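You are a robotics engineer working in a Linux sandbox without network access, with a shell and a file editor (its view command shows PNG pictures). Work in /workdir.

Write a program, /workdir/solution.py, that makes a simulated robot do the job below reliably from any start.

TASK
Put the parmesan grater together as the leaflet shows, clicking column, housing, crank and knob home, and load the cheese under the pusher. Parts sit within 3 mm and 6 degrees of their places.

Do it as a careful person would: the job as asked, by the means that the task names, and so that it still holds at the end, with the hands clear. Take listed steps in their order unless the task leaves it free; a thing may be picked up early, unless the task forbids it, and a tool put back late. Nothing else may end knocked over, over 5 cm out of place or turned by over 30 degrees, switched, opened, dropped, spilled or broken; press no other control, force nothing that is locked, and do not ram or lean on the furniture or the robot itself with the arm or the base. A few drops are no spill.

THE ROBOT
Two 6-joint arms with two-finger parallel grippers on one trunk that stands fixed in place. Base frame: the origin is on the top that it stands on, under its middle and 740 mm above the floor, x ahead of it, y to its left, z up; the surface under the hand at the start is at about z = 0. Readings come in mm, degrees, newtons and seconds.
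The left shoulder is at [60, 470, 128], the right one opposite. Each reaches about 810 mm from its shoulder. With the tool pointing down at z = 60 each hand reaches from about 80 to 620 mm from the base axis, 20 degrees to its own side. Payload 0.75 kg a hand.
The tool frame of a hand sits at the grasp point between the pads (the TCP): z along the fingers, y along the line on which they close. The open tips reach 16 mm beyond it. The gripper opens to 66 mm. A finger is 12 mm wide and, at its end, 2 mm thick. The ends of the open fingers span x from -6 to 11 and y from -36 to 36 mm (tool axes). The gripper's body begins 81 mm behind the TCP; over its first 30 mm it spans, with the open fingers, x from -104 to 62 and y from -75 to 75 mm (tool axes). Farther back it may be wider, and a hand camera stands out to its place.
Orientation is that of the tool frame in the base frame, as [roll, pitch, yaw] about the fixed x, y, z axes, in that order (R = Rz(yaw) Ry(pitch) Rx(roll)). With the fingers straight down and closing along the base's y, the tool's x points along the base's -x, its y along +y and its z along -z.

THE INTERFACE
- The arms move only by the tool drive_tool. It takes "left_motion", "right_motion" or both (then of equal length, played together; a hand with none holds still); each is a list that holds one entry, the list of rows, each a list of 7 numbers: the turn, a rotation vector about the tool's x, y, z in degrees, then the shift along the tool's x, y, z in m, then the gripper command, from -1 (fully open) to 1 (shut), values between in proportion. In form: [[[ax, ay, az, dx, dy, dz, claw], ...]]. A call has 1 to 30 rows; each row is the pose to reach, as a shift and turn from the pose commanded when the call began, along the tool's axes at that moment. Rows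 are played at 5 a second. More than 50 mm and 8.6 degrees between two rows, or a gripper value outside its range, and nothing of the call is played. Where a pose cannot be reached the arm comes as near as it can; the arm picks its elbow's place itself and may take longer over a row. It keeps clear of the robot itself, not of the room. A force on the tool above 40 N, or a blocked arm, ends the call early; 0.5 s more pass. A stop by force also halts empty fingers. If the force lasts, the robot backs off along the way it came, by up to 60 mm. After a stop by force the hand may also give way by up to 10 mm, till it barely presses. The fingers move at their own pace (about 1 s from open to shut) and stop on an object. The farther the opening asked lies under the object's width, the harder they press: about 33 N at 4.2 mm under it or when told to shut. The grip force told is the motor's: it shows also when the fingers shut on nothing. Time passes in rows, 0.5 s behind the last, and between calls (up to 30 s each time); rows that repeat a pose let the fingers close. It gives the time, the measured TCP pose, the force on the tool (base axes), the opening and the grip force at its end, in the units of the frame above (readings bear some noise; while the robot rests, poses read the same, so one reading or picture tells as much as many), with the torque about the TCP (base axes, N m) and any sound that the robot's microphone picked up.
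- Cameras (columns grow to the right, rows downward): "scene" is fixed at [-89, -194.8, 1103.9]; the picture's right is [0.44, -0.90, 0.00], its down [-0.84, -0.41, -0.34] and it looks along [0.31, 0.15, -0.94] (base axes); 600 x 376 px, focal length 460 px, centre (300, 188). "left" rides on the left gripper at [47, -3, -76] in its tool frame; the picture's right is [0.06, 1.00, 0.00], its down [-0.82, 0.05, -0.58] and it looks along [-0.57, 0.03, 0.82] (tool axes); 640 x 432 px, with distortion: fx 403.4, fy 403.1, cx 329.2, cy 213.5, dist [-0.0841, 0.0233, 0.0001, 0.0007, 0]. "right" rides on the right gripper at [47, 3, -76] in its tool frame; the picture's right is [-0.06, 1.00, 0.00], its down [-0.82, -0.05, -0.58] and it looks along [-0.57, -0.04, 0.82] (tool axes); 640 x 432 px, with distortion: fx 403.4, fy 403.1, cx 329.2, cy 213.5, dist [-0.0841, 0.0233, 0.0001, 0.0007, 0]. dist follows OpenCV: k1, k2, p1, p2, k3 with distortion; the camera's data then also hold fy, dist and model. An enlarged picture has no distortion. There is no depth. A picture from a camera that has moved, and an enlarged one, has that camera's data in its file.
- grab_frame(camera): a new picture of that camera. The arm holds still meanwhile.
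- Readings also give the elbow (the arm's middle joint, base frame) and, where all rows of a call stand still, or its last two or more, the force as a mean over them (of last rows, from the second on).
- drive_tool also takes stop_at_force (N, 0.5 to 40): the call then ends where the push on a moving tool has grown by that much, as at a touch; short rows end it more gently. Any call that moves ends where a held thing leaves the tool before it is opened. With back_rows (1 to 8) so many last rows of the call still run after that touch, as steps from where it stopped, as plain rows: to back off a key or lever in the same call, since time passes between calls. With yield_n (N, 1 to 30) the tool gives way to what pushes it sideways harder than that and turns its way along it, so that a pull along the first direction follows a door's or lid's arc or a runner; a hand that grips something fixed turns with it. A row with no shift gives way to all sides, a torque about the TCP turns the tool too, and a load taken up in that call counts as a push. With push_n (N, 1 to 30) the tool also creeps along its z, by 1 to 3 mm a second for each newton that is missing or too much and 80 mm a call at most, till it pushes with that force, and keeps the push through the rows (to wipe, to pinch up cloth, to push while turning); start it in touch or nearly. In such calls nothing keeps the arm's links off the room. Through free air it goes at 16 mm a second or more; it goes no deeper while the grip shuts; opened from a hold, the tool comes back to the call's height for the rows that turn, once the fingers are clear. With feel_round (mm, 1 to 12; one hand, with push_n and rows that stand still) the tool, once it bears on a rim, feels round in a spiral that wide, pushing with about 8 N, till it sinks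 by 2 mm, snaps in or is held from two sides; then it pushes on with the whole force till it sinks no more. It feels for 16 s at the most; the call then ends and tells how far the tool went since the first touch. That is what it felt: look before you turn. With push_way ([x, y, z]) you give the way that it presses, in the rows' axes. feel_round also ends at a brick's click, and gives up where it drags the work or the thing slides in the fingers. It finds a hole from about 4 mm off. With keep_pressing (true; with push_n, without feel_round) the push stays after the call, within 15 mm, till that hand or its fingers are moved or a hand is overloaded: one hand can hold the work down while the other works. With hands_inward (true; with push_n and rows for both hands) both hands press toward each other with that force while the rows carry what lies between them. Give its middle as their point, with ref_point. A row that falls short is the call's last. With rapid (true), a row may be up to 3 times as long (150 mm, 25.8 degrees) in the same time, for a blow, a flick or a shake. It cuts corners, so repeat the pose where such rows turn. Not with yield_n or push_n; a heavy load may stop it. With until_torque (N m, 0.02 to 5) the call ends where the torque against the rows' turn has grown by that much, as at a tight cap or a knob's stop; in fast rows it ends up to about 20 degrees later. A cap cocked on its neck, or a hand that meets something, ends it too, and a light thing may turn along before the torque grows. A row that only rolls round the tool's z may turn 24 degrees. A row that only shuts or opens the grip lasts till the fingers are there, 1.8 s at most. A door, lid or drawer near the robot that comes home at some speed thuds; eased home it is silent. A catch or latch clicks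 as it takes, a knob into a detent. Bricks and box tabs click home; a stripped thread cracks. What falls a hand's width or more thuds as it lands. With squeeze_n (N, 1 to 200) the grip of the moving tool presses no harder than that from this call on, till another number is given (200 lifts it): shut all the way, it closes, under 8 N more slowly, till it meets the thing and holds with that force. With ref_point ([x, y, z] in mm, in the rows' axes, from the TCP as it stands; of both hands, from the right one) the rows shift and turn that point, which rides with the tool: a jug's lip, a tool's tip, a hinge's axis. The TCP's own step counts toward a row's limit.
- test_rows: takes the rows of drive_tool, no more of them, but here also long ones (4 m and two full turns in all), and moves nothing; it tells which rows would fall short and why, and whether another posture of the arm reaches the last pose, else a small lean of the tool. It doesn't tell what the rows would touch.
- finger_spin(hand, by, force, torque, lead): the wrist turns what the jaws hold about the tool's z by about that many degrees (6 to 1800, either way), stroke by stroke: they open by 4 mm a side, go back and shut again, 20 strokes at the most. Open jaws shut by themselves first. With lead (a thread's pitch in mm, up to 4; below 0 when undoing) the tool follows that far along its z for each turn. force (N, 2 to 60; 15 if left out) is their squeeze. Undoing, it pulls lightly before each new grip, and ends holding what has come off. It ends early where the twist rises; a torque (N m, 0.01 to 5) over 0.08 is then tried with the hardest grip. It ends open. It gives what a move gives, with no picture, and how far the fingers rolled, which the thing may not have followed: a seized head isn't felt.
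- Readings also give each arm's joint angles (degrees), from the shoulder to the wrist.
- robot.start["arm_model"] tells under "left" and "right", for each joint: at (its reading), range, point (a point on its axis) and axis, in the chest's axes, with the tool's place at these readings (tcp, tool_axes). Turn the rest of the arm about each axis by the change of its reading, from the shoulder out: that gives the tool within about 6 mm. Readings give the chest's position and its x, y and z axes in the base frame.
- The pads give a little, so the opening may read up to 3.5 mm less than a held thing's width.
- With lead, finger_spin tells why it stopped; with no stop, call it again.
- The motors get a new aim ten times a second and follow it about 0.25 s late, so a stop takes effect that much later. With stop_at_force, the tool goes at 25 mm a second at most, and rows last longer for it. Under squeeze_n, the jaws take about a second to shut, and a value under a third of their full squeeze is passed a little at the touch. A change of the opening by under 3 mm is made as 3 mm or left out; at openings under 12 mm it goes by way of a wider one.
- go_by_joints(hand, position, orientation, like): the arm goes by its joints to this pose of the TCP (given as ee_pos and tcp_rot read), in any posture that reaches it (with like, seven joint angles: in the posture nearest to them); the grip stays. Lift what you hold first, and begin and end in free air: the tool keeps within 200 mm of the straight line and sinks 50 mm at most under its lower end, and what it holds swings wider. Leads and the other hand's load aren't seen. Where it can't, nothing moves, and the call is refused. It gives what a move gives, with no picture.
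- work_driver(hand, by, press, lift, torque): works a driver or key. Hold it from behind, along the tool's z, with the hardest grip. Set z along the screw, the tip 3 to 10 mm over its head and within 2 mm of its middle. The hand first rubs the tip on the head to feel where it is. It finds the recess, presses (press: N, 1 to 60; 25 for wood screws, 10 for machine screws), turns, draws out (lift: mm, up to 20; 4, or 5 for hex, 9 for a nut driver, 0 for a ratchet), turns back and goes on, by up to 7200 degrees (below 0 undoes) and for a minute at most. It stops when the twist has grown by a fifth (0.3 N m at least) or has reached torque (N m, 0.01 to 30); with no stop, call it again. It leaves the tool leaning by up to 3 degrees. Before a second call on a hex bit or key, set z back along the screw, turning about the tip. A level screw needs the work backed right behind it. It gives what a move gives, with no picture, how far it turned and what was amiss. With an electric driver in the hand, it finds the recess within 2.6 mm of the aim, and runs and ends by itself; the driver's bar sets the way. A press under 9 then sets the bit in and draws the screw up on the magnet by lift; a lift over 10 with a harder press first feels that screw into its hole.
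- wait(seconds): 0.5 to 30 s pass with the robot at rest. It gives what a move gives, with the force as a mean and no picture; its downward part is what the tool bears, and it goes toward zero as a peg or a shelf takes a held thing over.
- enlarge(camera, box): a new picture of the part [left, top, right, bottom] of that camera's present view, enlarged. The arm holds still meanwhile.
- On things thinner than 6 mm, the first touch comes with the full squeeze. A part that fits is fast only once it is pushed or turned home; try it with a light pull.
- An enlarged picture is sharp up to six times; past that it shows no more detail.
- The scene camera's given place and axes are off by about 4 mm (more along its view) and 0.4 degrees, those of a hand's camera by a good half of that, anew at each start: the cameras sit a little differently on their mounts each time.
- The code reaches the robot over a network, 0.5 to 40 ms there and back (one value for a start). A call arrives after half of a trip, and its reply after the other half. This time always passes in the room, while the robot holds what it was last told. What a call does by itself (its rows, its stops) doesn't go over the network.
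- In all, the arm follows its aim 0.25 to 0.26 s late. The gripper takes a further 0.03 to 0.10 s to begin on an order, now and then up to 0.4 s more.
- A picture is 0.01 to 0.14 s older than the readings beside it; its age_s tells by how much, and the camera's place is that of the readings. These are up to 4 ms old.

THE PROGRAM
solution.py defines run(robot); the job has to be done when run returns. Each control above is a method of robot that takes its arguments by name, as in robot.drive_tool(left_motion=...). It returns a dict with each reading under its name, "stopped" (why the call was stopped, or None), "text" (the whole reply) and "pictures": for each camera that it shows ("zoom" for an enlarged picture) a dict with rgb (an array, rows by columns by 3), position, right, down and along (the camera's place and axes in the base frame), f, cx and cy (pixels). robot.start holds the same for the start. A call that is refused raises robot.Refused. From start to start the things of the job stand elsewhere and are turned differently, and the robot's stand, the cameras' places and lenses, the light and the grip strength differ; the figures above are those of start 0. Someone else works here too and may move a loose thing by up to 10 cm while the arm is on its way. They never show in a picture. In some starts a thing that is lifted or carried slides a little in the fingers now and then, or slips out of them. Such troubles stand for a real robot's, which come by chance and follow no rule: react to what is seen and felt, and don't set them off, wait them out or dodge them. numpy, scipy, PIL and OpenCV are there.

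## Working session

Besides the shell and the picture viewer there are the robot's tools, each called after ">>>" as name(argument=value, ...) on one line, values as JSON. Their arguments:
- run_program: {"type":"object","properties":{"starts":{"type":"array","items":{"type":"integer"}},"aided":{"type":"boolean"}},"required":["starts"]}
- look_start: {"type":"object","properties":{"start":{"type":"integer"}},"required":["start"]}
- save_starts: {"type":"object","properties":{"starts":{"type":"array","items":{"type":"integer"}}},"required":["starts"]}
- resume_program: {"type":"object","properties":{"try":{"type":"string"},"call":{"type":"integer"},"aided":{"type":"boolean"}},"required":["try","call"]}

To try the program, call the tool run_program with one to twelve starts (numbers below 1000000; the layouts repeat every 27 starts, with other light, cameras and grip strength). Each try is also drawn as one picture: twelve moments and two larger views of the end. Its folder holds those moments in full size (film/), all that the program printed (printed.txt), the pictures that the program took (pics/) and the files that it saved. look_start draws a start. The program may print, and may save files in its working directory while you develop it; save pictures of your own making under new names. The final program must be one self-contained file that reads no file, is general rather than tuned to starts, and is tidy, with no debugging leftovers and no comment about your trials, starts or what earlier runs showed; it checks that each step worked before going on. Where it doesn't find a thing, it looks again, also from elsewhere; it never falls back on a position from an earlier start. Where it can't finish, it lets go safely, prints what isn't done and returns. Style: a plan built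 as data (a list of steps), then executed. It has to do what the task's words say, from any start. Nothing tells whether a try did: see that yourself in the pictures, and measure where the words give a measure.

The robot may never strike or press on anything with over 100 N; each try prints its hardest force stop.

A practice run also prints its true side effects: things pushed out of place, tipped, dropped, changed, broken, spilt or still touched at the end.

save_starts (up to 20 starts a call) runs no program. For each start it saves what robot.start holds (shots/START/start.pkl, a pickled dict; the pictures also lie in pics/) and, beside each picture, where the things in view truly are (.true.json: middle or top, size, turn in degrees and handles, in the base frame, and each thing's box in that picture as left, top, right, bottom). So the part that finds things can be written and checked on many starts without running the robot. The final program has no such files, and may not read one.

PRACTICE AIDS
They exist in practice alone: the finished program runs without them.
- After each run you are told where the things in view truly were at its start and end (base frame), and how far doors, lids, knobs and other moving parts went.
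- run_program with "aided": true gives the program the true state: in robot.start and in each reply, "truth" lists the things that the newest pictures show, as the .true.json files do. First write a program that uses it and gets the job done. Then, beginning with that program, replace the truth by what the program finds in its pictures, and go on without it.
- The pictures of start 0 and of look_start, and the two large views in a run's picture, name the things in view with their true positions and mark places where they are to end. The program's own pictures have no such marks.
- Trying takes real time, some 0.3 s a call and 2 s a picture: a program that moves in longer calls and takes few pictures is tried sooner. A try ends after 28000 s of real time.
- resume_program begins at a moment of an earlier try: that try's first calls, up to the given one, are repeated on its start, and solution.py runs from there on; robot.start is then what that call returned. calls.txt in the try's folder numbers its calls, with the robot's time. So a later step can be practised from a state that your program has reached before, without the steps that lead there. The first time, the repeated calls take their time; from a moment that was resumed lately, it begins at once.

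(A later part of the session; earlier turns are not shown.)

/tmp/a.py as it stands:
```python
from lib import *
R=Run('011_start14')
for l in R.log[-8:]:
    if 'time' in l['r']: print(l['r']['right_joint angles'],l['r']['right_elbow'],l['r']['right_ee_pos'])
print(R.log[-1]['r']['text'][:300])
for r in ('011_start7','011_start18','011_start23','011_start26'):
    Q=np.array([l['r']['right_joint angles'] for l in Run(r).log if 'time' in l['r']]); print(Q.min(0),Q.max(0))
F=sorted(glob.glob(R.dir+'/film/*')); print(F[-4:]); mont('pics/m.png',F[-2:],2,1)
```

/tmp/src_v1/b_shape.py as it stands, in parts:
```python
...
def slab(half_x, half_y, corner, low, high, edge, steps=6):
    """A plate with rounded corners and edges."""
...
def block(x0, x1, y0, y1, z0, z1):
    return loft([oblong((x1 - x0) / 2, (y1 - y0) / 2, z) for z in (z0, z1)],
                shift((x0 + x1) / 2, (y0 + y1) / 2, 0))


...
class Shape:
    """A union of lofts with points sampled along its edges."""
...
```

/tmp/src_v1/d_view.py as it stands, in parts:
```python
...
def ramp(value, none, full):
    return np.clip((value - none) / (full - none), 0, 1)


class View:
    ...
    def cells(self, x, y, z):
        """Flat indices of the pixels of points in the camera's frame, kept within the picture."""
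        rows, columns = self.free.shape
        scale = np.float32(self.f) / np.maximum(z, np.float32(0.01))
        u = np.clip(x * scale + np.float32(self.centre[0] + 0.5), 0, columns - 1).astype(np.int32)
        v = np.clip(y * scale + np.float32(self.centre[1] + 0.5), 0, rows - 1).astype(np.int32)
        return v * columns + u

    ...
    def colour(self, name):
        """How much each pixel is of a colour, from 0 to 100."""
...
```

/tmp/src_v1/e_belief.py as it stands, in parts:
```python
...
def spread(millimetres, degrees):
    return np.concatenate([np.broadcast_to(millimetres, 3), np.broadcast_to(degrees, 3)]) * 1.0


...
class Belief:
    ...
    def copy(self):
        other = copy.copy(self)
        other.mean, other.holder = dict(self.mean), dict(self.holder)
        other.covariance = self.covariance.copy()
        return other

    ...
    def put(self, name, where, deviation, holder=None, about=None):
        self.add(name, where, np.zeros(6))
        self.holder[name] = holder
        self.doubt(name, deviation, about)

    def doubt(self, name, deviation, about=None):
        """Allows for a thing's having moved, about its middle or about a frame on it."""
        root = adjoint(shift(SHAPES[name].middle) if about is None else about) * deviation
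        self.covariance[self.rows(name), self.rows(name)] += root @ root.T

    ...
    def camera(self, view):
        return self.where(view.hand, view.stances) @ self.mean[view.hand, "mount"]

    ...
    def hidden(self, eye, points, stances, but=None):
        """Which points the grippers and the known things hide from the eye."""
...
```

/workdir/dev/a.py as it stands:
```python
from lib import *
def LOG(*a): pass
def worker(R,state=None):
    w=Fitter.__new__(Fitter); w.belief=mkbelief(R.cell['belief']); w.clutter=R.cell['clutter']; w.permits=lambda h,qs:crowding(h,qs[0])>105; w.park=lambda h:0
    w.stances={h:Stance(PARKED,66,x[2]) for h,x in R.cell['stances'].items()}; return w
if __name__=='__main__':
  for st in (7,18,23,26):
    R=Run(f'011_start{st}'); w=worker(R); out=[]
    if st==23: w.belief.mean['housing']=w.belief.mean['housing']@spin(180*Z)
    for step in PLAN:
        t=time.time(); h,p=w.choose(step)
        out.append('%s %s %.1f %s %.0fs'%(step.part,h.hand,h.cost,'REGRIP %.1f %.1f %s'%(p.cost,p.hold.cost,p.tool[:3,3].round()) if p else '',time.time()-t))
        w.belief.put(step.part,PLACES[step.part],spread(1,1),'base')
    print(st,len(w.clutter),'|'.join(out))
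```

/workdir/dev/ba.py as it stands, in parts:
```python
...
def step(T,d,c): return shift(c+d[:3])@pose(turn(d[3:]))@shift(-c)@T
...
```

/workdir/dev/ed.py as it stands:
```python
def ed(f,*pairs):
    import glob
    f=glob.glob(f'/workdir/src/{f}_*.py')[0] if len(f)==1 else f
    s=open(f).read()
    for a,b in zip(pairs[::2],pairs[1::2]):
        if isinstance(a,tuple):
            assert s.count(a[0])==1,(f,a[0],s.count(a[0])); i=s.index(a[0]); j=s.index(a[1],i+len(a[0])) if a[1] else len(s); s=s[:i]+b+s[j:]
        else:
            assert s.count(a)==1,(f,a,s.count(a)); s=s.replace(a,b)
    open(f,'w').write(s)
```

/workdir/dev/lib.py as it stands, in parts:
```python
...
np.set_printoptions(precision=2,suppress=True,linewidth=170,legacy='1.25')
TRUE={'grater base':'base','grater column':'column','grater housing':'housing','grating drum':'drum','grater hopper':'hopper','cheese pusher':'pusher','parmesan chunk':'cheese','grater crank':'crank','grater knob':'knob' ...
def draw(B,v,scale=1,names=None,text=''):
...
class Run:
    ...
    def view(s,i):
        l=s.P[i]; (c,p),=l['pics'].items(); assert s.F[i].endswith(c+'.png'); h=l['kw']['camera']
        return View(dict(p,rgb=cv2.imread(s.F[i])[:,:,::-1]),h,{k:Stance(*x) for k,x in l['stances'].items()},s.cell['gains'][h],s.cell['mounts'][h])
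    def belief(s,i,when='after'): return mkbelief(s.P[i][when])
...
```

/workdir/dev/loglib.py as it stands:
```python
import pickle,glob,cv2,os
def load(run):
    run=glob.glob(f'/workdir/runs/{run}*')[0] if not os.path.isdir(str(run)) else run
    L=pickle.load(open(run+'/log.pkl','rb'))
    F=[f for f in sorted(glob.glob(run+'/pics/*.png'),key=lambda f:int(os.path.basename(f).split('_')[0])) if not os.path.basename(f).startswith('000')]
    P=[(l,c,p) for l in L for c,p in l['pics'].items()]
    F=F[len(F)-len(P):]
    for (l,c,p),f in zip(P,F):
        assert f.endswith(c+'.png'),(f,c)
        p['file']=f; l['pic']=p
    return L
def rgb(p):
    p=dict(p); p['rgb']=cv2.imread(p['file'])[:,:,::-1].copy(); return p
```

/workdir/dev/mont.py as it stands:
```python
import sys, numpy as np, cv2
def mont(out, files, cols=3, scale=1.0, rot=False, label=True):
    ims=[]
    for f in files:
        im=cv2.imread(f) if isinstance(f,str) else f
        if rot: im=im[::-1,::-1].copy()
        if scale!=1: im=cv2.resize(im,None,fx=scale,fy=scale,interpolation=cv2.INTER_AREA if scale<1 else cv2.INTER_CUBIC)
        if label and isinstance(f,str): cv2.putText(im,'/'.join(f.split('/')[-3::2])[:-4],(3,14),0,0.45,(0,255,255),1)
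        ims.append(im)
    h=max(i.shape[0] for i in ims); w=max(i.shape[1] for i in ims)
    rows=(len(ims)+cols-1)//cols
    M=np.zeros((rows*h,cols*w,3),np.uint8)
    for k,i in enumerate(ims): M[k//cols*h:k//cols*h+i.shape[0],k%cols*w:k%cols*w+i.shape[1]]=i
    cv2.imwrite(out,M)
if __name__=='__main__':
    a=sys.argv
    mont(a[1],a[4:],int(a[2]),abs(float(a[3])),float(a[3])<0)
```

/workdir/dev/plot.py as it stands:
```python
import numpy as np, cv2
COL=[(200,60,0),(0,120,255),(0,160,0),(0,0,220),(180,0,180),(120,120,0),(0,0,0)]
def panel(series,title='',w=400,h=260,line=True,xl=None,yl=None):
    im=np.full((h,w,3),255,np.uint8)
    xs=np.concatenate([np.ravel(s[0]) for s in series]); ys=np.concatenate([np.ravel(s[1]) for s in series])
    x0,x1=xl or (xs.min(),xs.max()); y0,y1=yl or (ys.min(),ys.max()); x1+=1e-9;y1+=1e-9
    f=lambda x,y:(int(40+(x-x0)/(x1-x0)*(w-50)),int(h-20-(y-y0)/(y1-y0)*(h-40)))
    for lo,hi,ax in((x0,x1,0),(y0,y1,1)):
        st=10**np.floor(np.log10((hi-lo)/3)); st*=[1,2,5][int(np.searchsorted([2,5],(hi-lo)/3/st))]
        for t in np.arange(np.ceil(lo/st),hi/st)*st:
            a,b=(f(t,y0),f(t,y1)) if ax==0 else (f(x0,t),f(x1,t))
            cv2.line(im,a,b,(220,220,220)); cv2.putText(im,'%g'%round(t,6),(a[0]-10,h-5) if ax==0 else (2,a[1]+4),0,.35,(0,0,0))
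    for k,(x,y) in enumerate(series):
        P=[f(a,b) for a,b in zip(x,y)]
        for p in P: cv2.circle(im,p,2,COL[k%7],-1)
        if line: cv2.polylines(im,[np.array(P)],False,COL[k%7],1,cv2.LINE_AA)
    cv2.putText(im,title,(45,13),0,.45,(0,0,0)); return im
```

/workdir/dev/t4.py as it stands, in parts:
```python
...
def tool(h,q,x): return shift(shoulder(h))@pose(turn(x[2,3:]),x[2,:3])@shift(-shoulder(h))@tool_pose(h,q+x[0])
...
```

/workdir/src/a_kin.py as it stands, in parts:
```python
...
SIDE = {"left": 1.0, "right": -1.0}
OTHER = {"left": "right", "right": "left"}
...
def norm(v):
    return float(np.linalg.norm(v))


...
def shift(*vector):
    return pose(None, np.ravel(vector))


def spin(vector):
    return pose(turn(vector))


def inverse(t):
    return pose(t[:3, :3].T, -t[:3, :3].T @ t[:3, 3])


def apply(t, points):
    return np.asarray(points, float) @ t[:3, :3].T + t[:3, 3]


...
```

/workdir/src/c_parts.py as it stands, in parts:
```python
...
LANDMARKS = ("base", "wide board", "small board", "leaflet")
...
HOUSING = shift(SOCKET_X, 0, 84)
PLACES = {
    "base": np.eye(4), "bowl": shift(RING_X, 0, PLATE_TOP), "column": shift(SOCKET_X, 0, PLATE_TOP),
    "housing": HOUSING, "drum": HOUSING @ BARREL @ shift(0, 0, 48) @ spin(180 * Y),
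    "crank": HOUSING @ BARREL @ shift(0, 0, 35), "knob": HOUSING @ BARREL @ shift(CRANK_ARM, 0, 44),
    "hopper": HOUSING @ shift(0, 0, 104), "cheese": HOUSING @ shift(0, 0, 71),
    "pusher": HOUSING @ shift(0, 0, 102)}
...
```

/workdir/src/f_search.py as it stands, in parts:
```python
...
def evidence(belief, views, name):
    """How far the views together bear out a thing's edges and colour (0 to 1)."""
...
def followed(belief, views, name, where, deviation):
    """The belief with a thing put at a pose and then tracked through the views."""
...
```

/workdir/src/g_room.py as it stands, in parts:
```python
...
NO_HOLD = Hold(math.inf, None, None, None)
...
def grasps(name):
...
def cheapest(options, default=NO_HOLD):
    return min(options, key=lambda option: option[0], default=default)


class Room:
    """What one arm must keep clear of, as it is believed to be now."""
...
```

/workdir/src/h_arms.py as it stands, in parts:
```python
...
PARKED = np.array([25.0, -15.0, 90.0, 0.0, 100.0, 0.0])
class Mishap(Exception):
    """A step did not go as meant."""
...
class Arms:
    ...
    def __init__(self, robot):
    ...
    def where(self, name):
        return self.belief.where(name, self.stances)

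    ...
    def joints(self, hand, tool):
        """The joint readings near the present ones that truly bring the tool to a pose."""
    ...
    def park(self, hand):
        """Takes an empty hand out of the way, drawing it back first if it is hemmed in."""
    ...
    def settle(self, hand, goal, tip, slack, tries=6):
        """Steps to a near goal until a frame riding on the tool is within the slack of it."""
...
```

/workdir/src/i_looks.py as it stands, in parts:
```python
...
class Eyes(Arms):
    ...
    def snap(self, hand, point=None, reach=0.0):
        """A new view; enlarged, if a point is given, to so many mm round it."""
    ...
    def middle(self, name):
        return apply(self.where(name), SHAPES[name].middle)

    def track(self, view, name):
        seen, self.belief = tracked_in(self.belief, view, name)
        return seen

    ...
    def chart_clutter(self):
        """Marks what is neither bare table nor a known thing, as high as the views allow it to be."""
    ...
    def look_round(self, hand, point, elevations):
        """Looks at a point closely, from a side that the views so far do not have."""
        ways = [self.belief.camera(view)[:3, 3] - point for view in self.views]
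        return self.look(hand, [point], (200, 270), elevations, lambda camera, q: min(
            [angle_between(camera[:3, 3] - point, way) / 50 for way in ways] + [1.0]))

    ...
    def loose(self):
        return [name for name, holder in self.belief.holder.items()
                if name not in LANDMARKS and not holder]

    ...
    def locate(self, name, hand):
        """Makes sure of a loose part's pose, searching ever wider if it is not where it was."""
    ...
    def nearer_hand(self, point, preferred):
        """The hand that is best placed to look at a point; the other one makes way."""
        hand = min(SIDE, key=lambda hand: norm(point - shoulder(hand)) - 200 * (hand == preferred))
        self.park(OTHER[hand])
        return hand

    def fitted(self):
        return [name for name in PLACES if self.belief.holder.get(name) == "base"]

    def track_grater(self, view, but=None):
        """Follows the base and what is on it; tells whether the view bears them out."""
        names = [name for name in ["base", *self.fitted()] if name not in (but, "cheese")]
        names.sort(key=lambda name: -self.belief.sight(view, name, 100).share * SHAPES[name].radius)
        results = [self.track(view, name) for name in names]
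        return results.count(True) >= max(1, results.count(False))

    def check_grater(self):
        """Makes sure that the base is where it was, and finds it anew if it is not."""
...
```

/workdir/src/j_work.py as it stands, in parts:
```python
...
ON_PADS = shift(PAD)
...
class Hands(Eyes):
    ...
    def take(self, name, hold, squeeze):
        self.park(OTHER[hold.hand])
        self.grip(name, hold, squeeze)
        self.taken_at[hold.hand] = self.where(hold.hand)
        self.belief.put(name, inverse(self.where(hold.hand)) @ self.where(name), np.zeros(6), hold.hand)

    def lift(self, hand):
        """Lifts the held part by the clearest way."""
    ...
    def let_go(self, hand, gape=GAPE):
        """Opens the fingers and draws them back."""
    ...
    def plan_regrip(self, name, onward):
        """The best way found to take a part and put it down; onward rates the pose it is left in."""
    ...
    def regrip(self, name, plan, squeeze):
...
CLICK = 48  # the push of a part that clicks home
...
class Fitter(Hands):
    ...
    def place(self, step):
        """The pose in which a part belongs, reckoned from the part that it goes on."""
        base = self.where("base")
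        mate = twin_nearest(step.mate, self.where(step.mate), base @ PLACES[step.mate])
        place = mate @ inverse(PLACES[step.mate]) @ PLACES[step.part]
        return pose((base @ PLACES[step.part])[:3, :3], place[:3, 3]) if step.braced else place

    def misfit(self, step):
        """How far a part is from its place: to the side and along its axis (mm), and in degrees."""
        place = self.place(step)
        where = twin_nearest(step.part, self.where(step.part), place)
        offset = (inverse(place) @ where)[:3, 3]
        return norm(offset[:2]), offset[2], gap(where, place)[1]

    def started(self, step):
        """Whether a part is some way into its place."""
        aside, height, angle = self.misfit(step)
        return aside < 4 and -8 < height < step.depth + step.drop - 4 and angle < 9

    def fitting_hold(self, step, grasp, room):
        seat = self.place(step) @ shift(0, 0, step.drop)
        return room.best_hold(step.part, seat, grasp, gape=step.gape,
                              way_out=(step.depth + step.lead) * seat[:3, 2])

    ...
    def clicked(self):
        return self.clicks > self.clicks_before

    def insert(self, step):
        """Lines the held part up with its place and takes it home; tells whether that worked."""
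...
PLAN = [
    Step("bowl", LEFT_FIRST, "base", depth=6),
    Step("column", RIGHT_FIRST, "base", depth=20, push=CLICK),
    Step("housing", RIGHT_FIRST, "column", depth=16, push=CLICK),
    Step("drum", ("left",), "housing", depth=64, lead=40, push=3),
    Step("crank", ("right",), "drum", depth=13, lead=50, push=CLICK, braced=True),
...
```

View /workdir/pics/m.png

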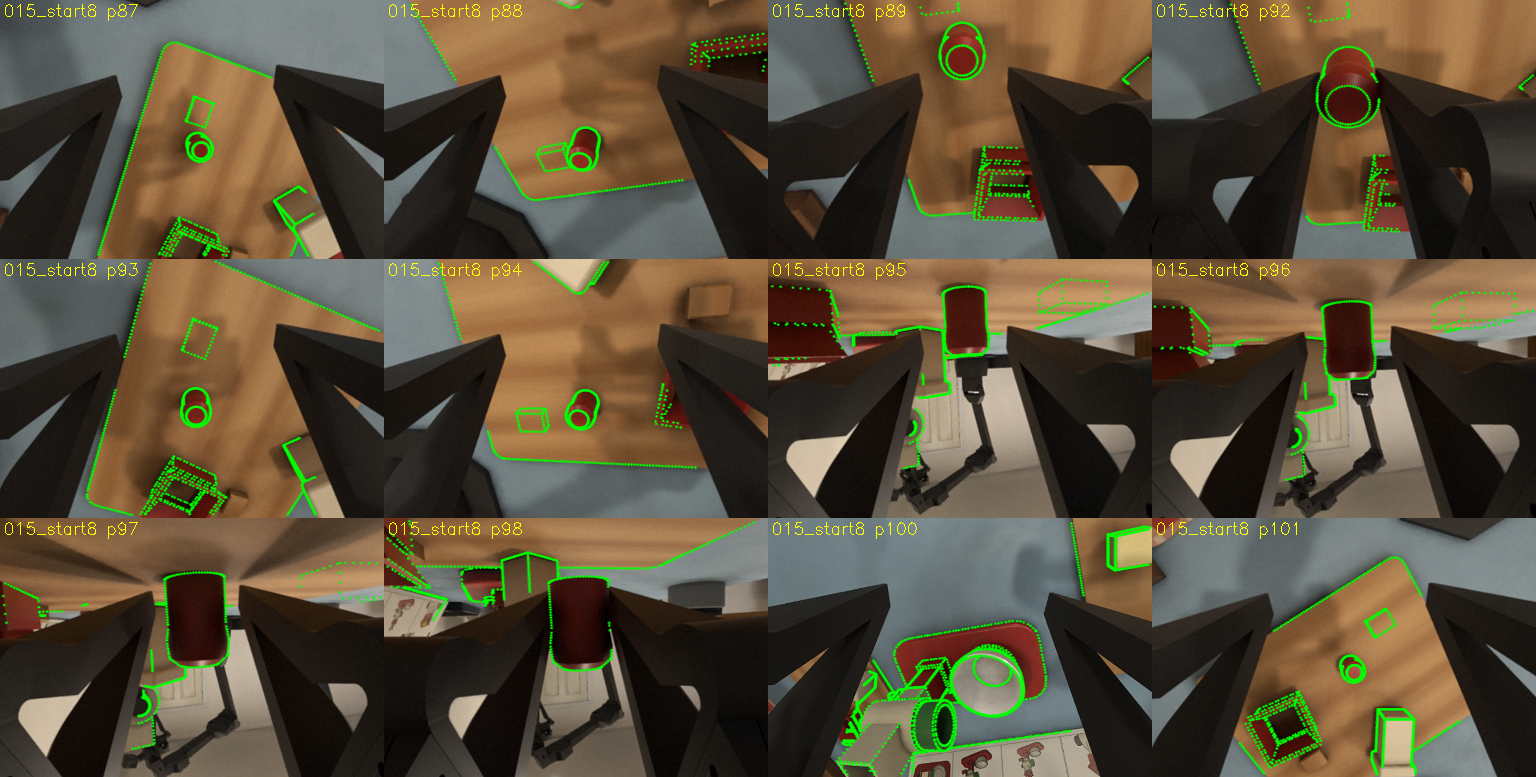

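```bash
cd /workdir/dev; cat > b.py <<'E'
from lib import *
ims=[]
for r in ('015_start2','015_start8','015_start12','011_start3','011_start7','011_start14','011_start18','011_start23','011_start26'):
    R=Run(r); B=R.belief(21); W=B.where('wide board')
    if W[1,0]>0: W=W@spin(180*Z)
    g=np.stack(np.meshgrid(np.arange(-120,121.),np.arange(140,-141,-1.),[21.]),-1).reshape(-1,3); P=apply(W,g); S=[]
    for i in range(10,22):
        v=R.view(i); c=v.cells(*apply(inverse(B.camera(v)),P).T); im=(v.image*v.gains).reshape(-1,3)[c].astype(float); im[(v.free.ravel()[c]==0)]=np.nan; S.append(im.reshape(281,241,3))
    m=np.nan_to_num(np.nanmedian(S,0)).clip(0,255).astype(np.uint8)[:,:,::-1].copy()
    cv2.rectangle(m,(120-65,140-89),(120-45,140-63),(0,255,0),1); cv2.putText(m,r+' %d'%(B.where('wide board')[1,0]>0),(3,14),0,0.45,(0,255,255),1); ims.append(cv2.resize(m,None,fx=1.25,fy=1.25))
mont('/workdir/pics/m.png',ims,5)
E
rm -f ../pics/m.png; timeout 500 python b.py 2>&1 | grep -v -i nan
```

```text
Traceback (most recent call last):
  File "/workdir/dev/b.py", line 4, in <module>
    R=Run(r); B=R.belief(21); W=B.where('wide board')
  File "/workdir/dev/lib.py", line 38, in __init__
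    s.log=pickle.load(open(s.dir+'/log.pkl','rb')); s.cell=pickle.load(open(s.dir+'/cell.pkl','rb'))
                      ~~~~^^^^^^^^^^^^^^^^^^^^^^^
FileNotFoundError: [Errno 2] No such file or directory: '/workdir/runs/011_start3/log.pkl'
```

View /workdir/pics/m.png

```text
The path /workdir/pics/m.png does not exist. Please provide a valid path.
```

```bash
cd /workdir/dev; ls ../runs/01[1-3]*/log.pkl; sed -i "s/'011_start3',//; s/    R=Run(r); B=R.belief(21)/    if not os.path.exists(f'..\/runs\/{r}\/log.pkl'): continue\n    R=Run(r); B=R.belief(21)/" b.py; timeout 500 python b.py 2>&1 | grep -v -i nan
```

```text
../runs/011_start14/log.pkl
../runs/011_start18/log.pkl
../runs/011_start23/log.pkl
../runs/011_start26/log.pkl
../runs/011_start7/log.pkl
../runs/012_start2/log.pkl
../runs/012_start8/log.pkl
../runs/013_start12/log.pkl
../runs/013_start8/log.pkl
Traceback (most recent call last):
  File "/workdir/dev/b.py", line 5, in <module>
    R=Run(r); B=R.belief(21); W=B.where('wide board')
                ~~~~~~~~^^^^
  File "/workdir/dev/lib.py", line 47, in belief
    def belief(s,i,when='after'): return mkbelief(s.P[i][when])
                                                  ~~~^^^
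IndexError: list index out of range
```

View /workdir/pics/m.png

```text
The path /workdir/pics/m.png does not exist. Please provide a valid path.
```

```bash
cd /workdir/dev; sed -i "s/'011_start14',//" b.py; timeout 500 python b.py 2>&1 | grep -v -i nan
```

```text
(no output)
```

View /workdir/pics/m.png

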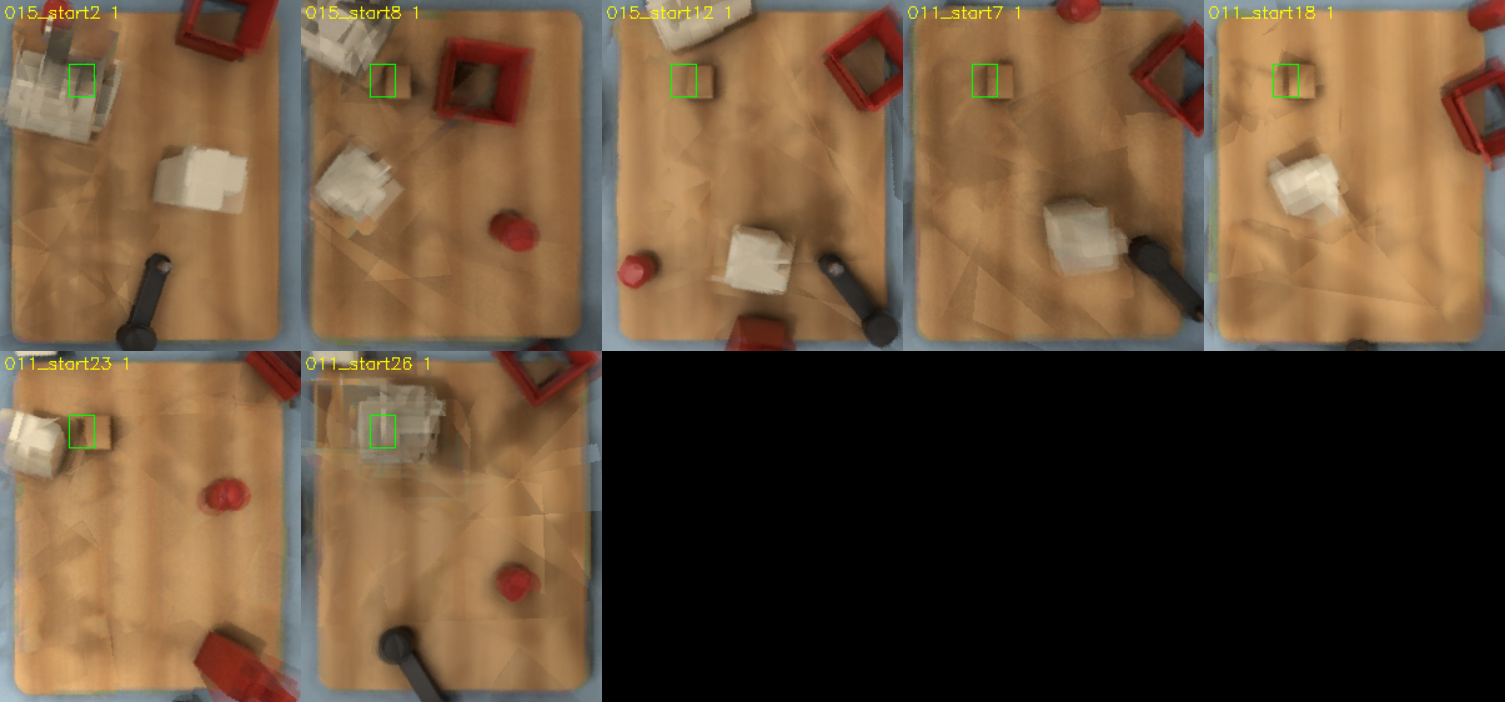

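```bash
cd /workdir/dev; cat > /tmp/e.py <<'E'
import sys; sys.path.insert(0,'/workdir/dev')
from ed import ed
ed('c','''    "wide board": Shape(slab(110, 135, 14, 0, 12, 1.5), block(-65, -45, 63, 89, 12, 23), spacing=3.0),
''','''    "wide board": Shape(slab(110, 135, 14, 0, 12, 1.5), block(-50, -32, 63, 89, 12, 24), spacing=3.0),
''','(17.6, 14), (22, 14), (22, 0)','(17.6, 12), (22, 12), (22, 0)',
'"hopper": HOUSING @ shift(0, 0, 104), "cheese": HOUSING @ shift(0, 0, 71)','"hopper": HOUSING @ shift(0, 0, 106), "cheese": HOUSING @ shift(0, 0, 71.5)',
'shift(0, 0, 102)}','shift(0, 0, 102.5)}')
ed('d','''            "pale": lambda''','''            "shaded yellow": lambda: (ramp(blue, -0.28, -0.35) * ramp(red, 0.36, 0.28)
                                      * ramp(light, 30, 45)),
            "pale": lambda''')
ed('f','''def mouth_vote(''','''def cheese_vote(belief, view):
    """Above 0 where a view shows cheese down the chute, below 0 where it shows none."""
    camera = belief.camera(view)
    top = [(x, y, 31) for x in range(-12, 13, 3) for y in range(-12, 13, 3)]
    points = apply(belief.where("base") @ PLACES["cheese"], top)
    cells = view.cells(*apply(inverse(camera), points).T)
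    free = view.free.ravel()[cells] & ~belief.hidden(camera[:3, 3], points, view.stances, "cheese")
    return np.mean(free * (view.colour("shaded yellow").ravel()[cells] / 50 - 1))


def mouth_vote(''')
ed('g','def __init__(self, belief, stances, hand, clutter, without, permits):','def __init__(self, belief, stances, hand, clutter, berths, permits):',
'''    """What one arm must keep clear of, as it is believed to be now."""''','''    """What one arm must keep clear of: the robot, clutter, and things, each by its berth."""''',
'elif name not in without:','elif name in berths:',
'''                groups.append((points[points[:, 2] > 13] if name in LANDMARKS else points, 0))''',
'''                groups.append((points[points[:, 2] > 13] if name in LANDMARKS else points,
                               berths[name]))''')
ed('h',('    def room(self, hand):','    def joints(self, hand, tool):'),'''    def loose(self):
        return [name for name, holder in self.belief.holder.items()
                if name not in LANDMARKS and not holder]

    def room(self, hand):
        berths = dict.fromkeys(self.belief.holder, 0)
        return Room(self.belief, self.stances, hand, self.clutter, berths, self.permits)

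    def rooms(self, part, lifted=False, absent=None):
        """Each arm's room, the other being parked, to take a part or to put it somewhere."""
        parked = {hand: stance._replace(q=PARKED) for hand, stance in self.stances.items()}
        berths = {name: (10 if lifted else 2) * (name in self.loose() and name != part)
                  for name in self.belief.holder if name != absent and not (lifted and name == part)}
        permits = (lambda hand, qs: False) if lifted else self.permits
        return {hand: Room(self.belief, parked, hand, self.clutter, berths, permits) for hand in SIDE}

''')
ed('i',('    def loose(self):','    def check_neighbours'),'',
'''        self.chart_clutter()
        self.views = []
''','''        if "wide board" in self.belief.holder:
            turned = followed(self.belief, self.views, "wide board",
                              self.where("wide board") @ spin(180 * Z), spread([1, 1, 0.1], 0.1))
            self.belief = max(self.belief, turned,
                              key=lambda belief: evidence(belief, self.views, "wide board"))
            LOG("board", self.where("wide board")[1, 0], evidence(self.belief, self.views, "wide board"), evidence(turned, self.views, "wide board"))  # DEV
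        self.chart_clutter()
        self.views = []
''')
ed('j','self.rooms().values()','self.rooms(name).values()','rooms = self.rooms([name])','rooms = self.rooms(name, lifted=True)',
'''        for slip in (spread([1.2, 0.6, 1.2], [1, 2, 1]), spread([5, 1, 5], [4, 14, 4])):
''','''        for slip in SLIPS:
''',
'''# A put-down between two grips''','''# How far a part may have moved between the pads: as a rule, after a slide, after a knock.
SLIPS = [spread([1.2, 0.6, 1.2], [1, 2, 1]), spread([5, 1, 5], [4, 14, 4]),
         spread([7, 1, 7], [8, 35, 8])]
# A put-down between two grips''',
('    def choose(self, step):','    def post_watcher'),'''    def planner(self, step, absent=None):
        """A function that gives the best hold, on a part at a pose, with which it can be fitted."""
        rooms = {lifted: self.rooms(step.part, lifted, absent) for lifted in (False, True)}
        usable = [(grasp.cost + self.fitting_hold(step, grasp, rooms[True][hand]).cost, hand, grasp)
                  for hand in step.hands for grasp in grasps(step.part)]
        usable.sort(key=lambda option: option[0])

        def best_hold(where, limit=math.inf, elsewhere=False):
            best = NO_HOLD
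            for cost, hand, grasp in usable:
                spare = min(limit, best.cost) - cost
                if spare > 0:
                    hold = rooms[elsewhere][hand].best_hold(step.part, where, grasp, spare)
                    best = cheapest([best, hold._replace(cost=hold.cost + cost)])
            return best

        return best_hold

    def choose(self, step):
        """The best hold for a step; and, if that is better, a regrip or a part to set aside first."""
        name, where, best_hold = step.part, self.where(step.part), self.planner(step)
        hold = best_hold(where)
        if hold.cost < 6 or (hold.hand and self.started(step)):
            return hold, None, None
        plan = self.plan_regrip(name, lambda there, limit: min(
            best_hold(there, min(limit, 20), True).cost, 30 - 8 * there[2, 2]))
        options = [(hold.cost, None, None), (plan.cost + 2, plan, None)]
        for other in self.loose():
            distance = min(norm((self.middle(other) - point)[:2])
                           for point in (self.middle(name), self.place(step)[:3, 3]))
            if other != name and distance < 170:
                cost = self.planner(step, other)(where).cost + 4
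                options.append((min(cost, 40 + distance), None, other))
        return hold, *cheapest(options)[1:]

    def set_aside(self, name, step):
        """Moves a part away from where a step's part lies and from where that goes."""
        own = next(later for later in PLAN if later.part == name)
        points = np.array([self.middle(step.part), self.place(step)[:3, 3]])[:, :2]
        self.locate(name, own.hands[0])
        plan = self.plan_regrip(name, lambda there, limit: 4 * (1 - there[2, 2]) + 20 * ramp(
            np.linalg.norm(points - there[:2, 3], axis=1).min(), 190, 100))
        if not plan.hold:
            raise Mishap(f"the {name} is in the way of the {step.part}")
        self.regrip(name, plan, own.squeeze)

    def fetch(self, step):
        """Gets a part into a hand in a grip that it can be fitted with."""
        for _ in range(4):
            self.locate(step.part, step.hands[0])
            if self.started(step) and step.push != CLICK and self.sits(step):
                return
            hold, plan, obstacle = self.choose(step)
            LOG("hold", step.part, hold.hand, hold.cost, hold.tool[:3, 2] if hold.hand else "", obstacle)  # DEV
            if obstacle:
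                self.set_aside(obstacle, step)
            elif plan:
                self.regrip(step.part, plan, step.squeeze)
            elif hold.hand:
                self.hand = hold.hand
                self.take(step.part, hold, step.squeeze)
                if not self.started(step):
                    self.lift(hold.hand)
                return
            else:
                raise Mishap(f"there is no way to take hold of the {step.part}")
        raise Mishap(f"the {step.part} does not come to lie as it should")

''',
'hold = self.fitting_hold(step, grasp, self.room(hand))','hold = self.fitting_hold(step, grasp, self.rooms(name, lifted=True)[hand])',
('        where = shift(-step.drop * Z) @','    def clear_hands'),'''        if step.braced:
            self.let_go(OTHER[hand])
            self.belief.doubt("drum", spread(0.7, 0.7))
        if name == "knob":
            self.plumb_crank()
        self.attach(name, shift(-step.drop * Z) @ self.where(name))
        self.let_go(hand, step.gape)
        if step.braced:
            self.belief.doubt("crank", spread(0.7, [1, 1, 4]), np.eye(4))

    def attach(self, name, where):
        self.belief.put(name, inverse(self.where("base")) @ where, spread(1.5, 2), "base")

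    def plumb_crank(self):
        """Swings the crank by its knob until it hangs straight down."""
        axle = self.where("base") @ PLACES["crank"]
        down, aside, _ = (inverse(axle) @ self.where("knob"))[:3, 3]
        swing = axle @ spin(-math.degrees(math.atan2(aside, down)) * Z) @ inverse(axle)
        LOG("plumb", aside)  # DEV
        self.settle(self.hand, swing @ self.where(self.hand), ON_PADS, spread(0.8, 1.5), tries=3)
        self.attach("crank", swing @ self.where("crank"))

    def sits(self, step):
        aside, height, angle = self.misfit(step)
        LOG("sits", step.part, aside, height, angle)  # DEV
        return aside < 3 and abs(height) < 3 and angle < 5.5

    def seen_seated(self, step):
        """Looks whether a part that has been let go sits in its place."""
        name, hand, seen, self.views = step.part, self.hand, False, []
        for look in range(4):
            if look < 2:
                view = self.snap(OTHER[hand], self.middle(name), 90) if look else self.snap(hand)
            else:
                self.park(OTHER[hand])
                view = self.look_round(hand, self.middle(name), (25, 60))
            self.track_grater(view, but=name)
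            seen |= bool(self.track(view, name))
            if look and seen and self.sits(step):
                return True
        return False

    def seen_loaded(self):
        """Looks down the chute for the cheese."""
        place, vote, self.views = self.where("base") @ PLACES["cheese"], 0.0, []
        hand = self.nearer_hand(place[:3, 3], None)
        for _ in range(3):
            view = self.look_round(hand, apply(place, 31 * Z), (70, 90))
            self.track_grater(view)
            vote += cheese_vote(self.belief, view)
            LOG("vote cheese", vote)  # DEV
            if abs(vote) > 0.5:
                break
        if vote > 0:
            self.attach("cheese", place)
        return vote > 0

    def verify(self, step):
        good = self.seen_loaded() if step.part == "cheese" else self.seen_seated(step)
        if not good and not (step.push == CLICK and self.clicked()):
            self.belief.put(step.part, self.where(step.part), spread(3, 3))
            raise Mishap(f"the {step.part} does not sit in its place")

''',
'''            self.check_grater()
        if self''','''            self.check_grater()
            if step.part == "cheese" and self.seen_loaded():
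                return
        if self''',
'''                self.belief.put(step.part, inverse(self.where("base")) @ self.where(step.part),
                                spread(1.5, 2), "base")
''','''                self.attach(step.part, self.where(step.part))
''',
'''        self.belief.doubt("drum", spread(0.6, 0.5))
''','''        self.belief.doubt("drum", spread(0.6, 0.5))
        if "crank" in self.fitted():
            self.belief.doubt("crank", spread(0.6, [0.5, 0.5, 2]), np.eye(4))
''',
'"housing", depth=14)','"housing", depth=12)','depth=20, push=0, drop=43','depth=18, push=0, drop=45')
E
python /tmp/e.py; sed -i 's/h,p=w.choose(step)/h,p,o=w.choose(step)/; s/(step.part,h.hand,/(step.part,f"{h.hand} {o}",/' a.py;  timeout 550 python a.py; python dims.py 2>&1 | tail -1; sed -n 1,77p dims.py
```

```text
7 1969 bowl left None 1.9  2s|column right None 1.6  1s|housing right None 6.7 REGRIP 2.8 0.8 [ 440. -117.   41.] 2s|drum left None 4.6  3s|crank right pusher 13.9  4s|knob right None 3.0  2s|hopper right None 1.6  1s|cheese left None 2.7  2s|pusher right None 1.2  1s
18 2304 bowl left None 1.9  2s|column right None 1.0  1s|housing None None inf REGRIP 34.9 2.3 [ 127. -163.   36.] 3s|drum left None 2.9  3s|crank None None inf REGRIP 7.2 2.3 [ 133. -249.   21.] 3s|knob right None 4.8  2s|hopper right None 1.8  1s|cheese left None 3.4  2s|pusher right None 1.2  1s
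23 3843 bowl left None 1.8  2s|column right None 1.0  1s|housing None pusher inf  1s|drum left None 3.5  3s|crank right None 3.5  1s|knob right None 2.6  2s|hopper right None 2.1  1s|cheese left None 3.1  2s|pusher right None 1.5  1s
26 1855 bowl left None 1.9  2s|column right None 1.6  1s|housing right None 0.9  0s|drum left None 2.9  3s|crank right None 3.0  1s|knob right None 2.2  2s|hopper right None 1.6  1s|cheese left None 3.4  2s|pusher right None 3.3  1s
IndexError: list index out of range
from lib import *
exec(open('/workdir/src/b_shape.py').read().replace("self.tangents =","self.dev=(i,share); self.tangents ="))
BUILD={
'housing':lambda P:[
  loft([oblong(12.5,15.5,17),oblong(12.5,15.5,0),oblong(P('fx',16),P('fy',19),0),oblong(P('fx'),P('fy'),27)],soft=(3,)),
  loft(circles((P('r',29),P('x0',-34)),(P('r'),P('x1',34)),(P('rh',8.5),P('x1')),(P('rh'),P('xw',30)),(P('ri',25.5),P('xw')),(P('ri'),P('x0'))),shift(0,0,P('az',48))@spin(90*Y),soft=(4,),tube=True),
  loft(squares((P('co',20.5),67),(P('co'),118),(P('ci',17.5),118),(P('ci'),67)),shift(P('cx',0),0,0),soft=(0,3),tube=True)],
'base':lambda P:[slab(115,P('hy',60),P('c',31),P('z0',1),18,P('e',3),steps=4),
  loft(circles((P('ro',36.5),18),(P('ro'),P('rz',23)),(P('ri',34),P('rz')),(P('ri'),18)),shift(P('rx',-44.2),0,0),tube=True),
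  loft([oblong(P('ox',21),P('oy',25),18),oblong(P('ox'),P('oy'),P('sz',38.2)),oblong(P('ix',17),P('iy',21),P('sz')),oblong(P('ix'),P('iy'),18)],shift(P('sx',42.4),0,0),tube=True)],
'bowl':lambda P:[loft(circles((P('r0',31),0),(P('r1',32.5),8),(P('r15',39),17),(P('r2',44),26),(P('r25',46.5),36),(48,46),(P('r3',47.5),47),(P('r4',45.5),47),(41.3,27),(P('r6',27),P('z6',4.7)),sides=48),soft=(1,2,3,4,5,6,8))],
'column':lambda P:[loft([oblong(P('hx',15),P('hy',19),0),oblong(P('hx'),P('hy'),P('z1',66)),oblong(P('tx',11),P('ty',14),P('z1')),oblong(P('tx'),P('ty'),P('z2',80)),oblong(P('ux',9),P('uy',12),82)])],
'drum':lambda P:[loft(circles((P('r0',5.6),0),(P('rs',7.1),P('z0',1.5)),(P('rs'),P('z1',20)),(P('r1',22.4),P('z1')),(P('r',24),P('z2',22)),(P('r'),P('z3',82)),(P('rc',26),P('z3')),(P('rc'),104),(P('ri',21),104),(P('ri'),44)),soft=(9,))],
'crank':lambda P:[loft(circles((P('ri',8),15),(P('ri'),0),(13,0),(13,P('z1',18)),(P('r2',11.8),P('z2',20)),sides=32)),
  loft(circles((P('rb',9),P('b0',0)),(P('rb'),P('zb',8.8)),(P('rp',5),P('zb')),(P('rp'),P('zp',25)),(P('rq',3.5),P('zq',27)),sides=24),shift(62,0,0)),block(9,58,-P('aw',7.5),P('aw'),P('a0',0),P('az',8.3))],
'knob':lambda P:[loft(circles((P('ri',6.5),18),(P('ri'),0),(P('r0',11.5),0),(P('r1',11.3),18),(P('r2',12.2),23.6),(P('r3',11.5),30),(P('r4',8),33),sides=32),soft=(3,4,5))],
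'hopper':lambda P:[loft(squares((P('so',24.5),0),(P('so'),P('sz',16)),(P('no',21.3),P('sz')),(30,P('top',32)),(P('ti',26.5),P('top')),(P('ni',17.6),P('nz',16)),(P('ni'),P('lz',14)),(P('si',22),P('lz')),(P('si'),0)),tube=True)],
'pusher':lambda P:[loft(squares((P('h',16.4),0),(P('h'),54))),slab(P('c',21),P('c'),P('cr',4),P('z1',53.5),66,P('e',3),steps=4)],
'cheese':lambda P:[loft(squares((P('h',15.25),0.25),(P('h'),30.75)))],
}
class Par(dict):
    def __call__(s,k,d=None): return s.setdefault(k,d)
def refine(n,data,show=6,fixed=()):
    P=Par(); BUILD[n](P); P0=dict(P); keys=list(P); K=len(keys)
    for reach,sig in ((6,[2.5,2,1.5]),(4,[1.5,1.2,1]),(3,[1,.8,.7]),(3,[.8,.6,.5]),(2,[.6,.5,.45])):
        S=SHAPES[n]=Shape(*BUILD[n](P),spacing=1.0); i,sh=S.dev; dV=[]
        for k in keys:
            e=np.concatenate([l[1] for l in BUILD[n](Par({**P,k:P[k]+.01}))]); dV.append((e[i,0]*sh+e[i,1]*(1-sh)-S.points)/.01)
        dV=np.stack(dV,2); look={p.tobytes():j for j,p in enumerate(S.points)}; rows=[]
        for v,b,_ in data:
            s=b.sight(v,n,900)
            if len(s.points)<10: rows.append(None); continue
            px,nr,mo=pixel_motion(v,s); g=math.sqrt(max(s.scale,1)); off,w=v.edges_near(px,nr,reach*g)
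            rows.append((np.hstack([mo,np.einsum('nj,njk->nk',mo[:,:3],dV[[look[p.tobytes()] for p in s.points]])])/g,off/g,w))
        xs=np.zeros((len(data),6)); xd=np.zeros(K)
        for s_ in sig:
            pr=np.array([1e6 if k in fixed else 1 for k in keys],float); H=np.diag(pr); r=pr*np.array([P0[k]-P[k] for k in keys]); back=[]; ok=[]
            for j,row in enumerate(rows):
                if row is None: continue
                J,off,w=row; e=off-(J@np.r_[xs[j],xd])[:,None]; o=w*np.exp(-.5*(e/s_)**2); o*=0.2/s_**2/(o.sum(1,keepdims=True)+.15)
                A=J.T*o.sum(1)@J; g=J.T@(o*off).sum(1); A[:6,:6]+=np.eye(6)*.1; Ai=np.linalg.inv(A[:6,:6])
                H+=A[6:,6:]-A[6:,:6]@Ai@A[:6,6:]; r+=g[6:]-A[6:,:6]@Ai@g[:6]; back.append((j,Ai,A[:6,6:],g[:6])); ok.append(((abs(e)<.8)&(w>.1)).any(1).mean())
            xd=np.linalg.solve(H,r)
            for j,Ai,C,g in back: xs[j]=Ai@(g-C@xd)
        for (v,b,_),x in zip(data,xs): b.mean[n]=b.mean[n]@pose(turn(x[3:]),x[:3])
        for k,d in zip(keys,xd): P[k]+=float(np.clip(d,-1.2,1.2))
    sd=np.sqrt(np.diag(np.linalg.inv(H)))
    print(n,len(data),'ok %.2f'%np.mean(ok),' '.join('%s %.2f(%g)±%.2f'%(k,P[k],P0[k],s) for k,s in zip(keys,sd)),flush=True)
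    ims=[]
    for j in thin(len(data),show):
        v,b,tag=data[j]; s=b.sight(v,n,900); px=v.pixels(apply(s.relative,s.points)); lo,hi=px.min(0)-8,px.max(0)+8; z=480/max(hi-lo)
        im=cv2.warpAffine(v.image[:,:,::-1],np.array([[z,0,-lo[0]*z],[0,z,-lo[1]*z]]),(480,480),flags=cv2.INTER_CUBIC); im=np.uint8(255*(im/255)**.75)
        for x,y in (px[::2]-lo)*z: cv2.circle(im,(int(x*16),int(y*16)),9,(0,255,0),-1,cv2.LINE_AA,4)
        cv2.putText(im,tag,(3,16),0,.5,(0,255,255),1); ims.append(im)
    return ims
def gather(n,runs,most=45):
    data=[]
    for r in runs:
        R=Run(r); tr=open(R.dir+'/trace.txt').read(); import re
        ps={int(p) for p in re.findall(r'track p(\d+) \w+ %s True'%n,tr)}
        for l in re.findall(r'find %s 0.[5-9]\d* \[([\d, ]+)\]'%n,tr):
            if l.count(',')<4: ps|=set(eval(l+','))
        data+=[(R,p) for p in sorted(ps)]
    out=[]
    for j in thin(len(data),most*2):
        R,p=data[j]; b=R.belief(p)
        if n not in b.holder: continue
        v=R.view(p)
        if 'housing' in b.holder and '012_start8' in R.dir: b.mean['housing']=b.mean['housing']@spin(180*Z)
        s=b.sight(v,n)
        if s.share>.3 and s.scale>1.2: out.append((v,b,'%s p%d'%(R.dir.split('/')[-1],p)))
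    return [out[j] for j in thin(len(out),most)]
if __name__=='__main__':
    View.gradients=lru_cache(60)(View.gradients.__wrapped__)
    runs=sum((sorted(glob.glob('/workdir/runs/'+a)) for a in sys.argv[3:]),[]); runs=[r for r in runs if os.path.exists(r+'/cell.pkl')]; ims=[]
    for n in sys.argv[1].split(','): ims+=refine(n,gather(n,runs),int(sys.argv[2]))
    if ims: mont('/workdir/pics/m.png',ims,4)
```

```bash
cd /workdir/dev; rm -f ../pics/m.png; sed -i 's/for reach,sig in ((6,\[2.5,2,1.5\]),(4,\[1.5,1.2,1\]),/for reach,sig in ((4,[1.5,1.2,1]),(3,[1.2,1,.9]),/' dims.py; timeout 550 python dims.py crank,knob,hopper 4 '015_*'
```

```text
crank 45 ok 0.79 ri 9.81(8)±0.11 z1 17.77(18)±0.19 r2 12.13(11.8)±0.02 z2 20.57(20)±0.10 rb 9.05(9)±0.03 b0 0.62(0)±0.16 zb 9.81(8.8)±0.15 rp 5.01(5)±0.03 zp 25.42(25)±0.16 rq 3.45(3.5)±0.05 zq 27.92(27)±0.15 aw 7.66(7.5)±0.02 a0 0.96(0)±0.12 az 9.01(8.3)±0.11
knob 45 ok 0.82 ri 6.67(6.5)±0.11 r0 11.37(11.5)±0.05 r1 11.16(11.3)±0.05 r2 12.15(12.2)±0.04 r3 11.42(11.5)±0.04 r4 7.97(8)±0.03
hopper 45 ok 0.84 so 24.60(24.5)±0.03 sz 16.21(16)±0.05 no 21.34(21.3)±0.06 top 32.21(32)±0.06 ti 26.67(26.5)±0.01 ni 17.82(17.6)±0.02 nz 15.94(16)±0.07 lz 12.24(14)±0.09 si 23.00(22)±0.11
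```

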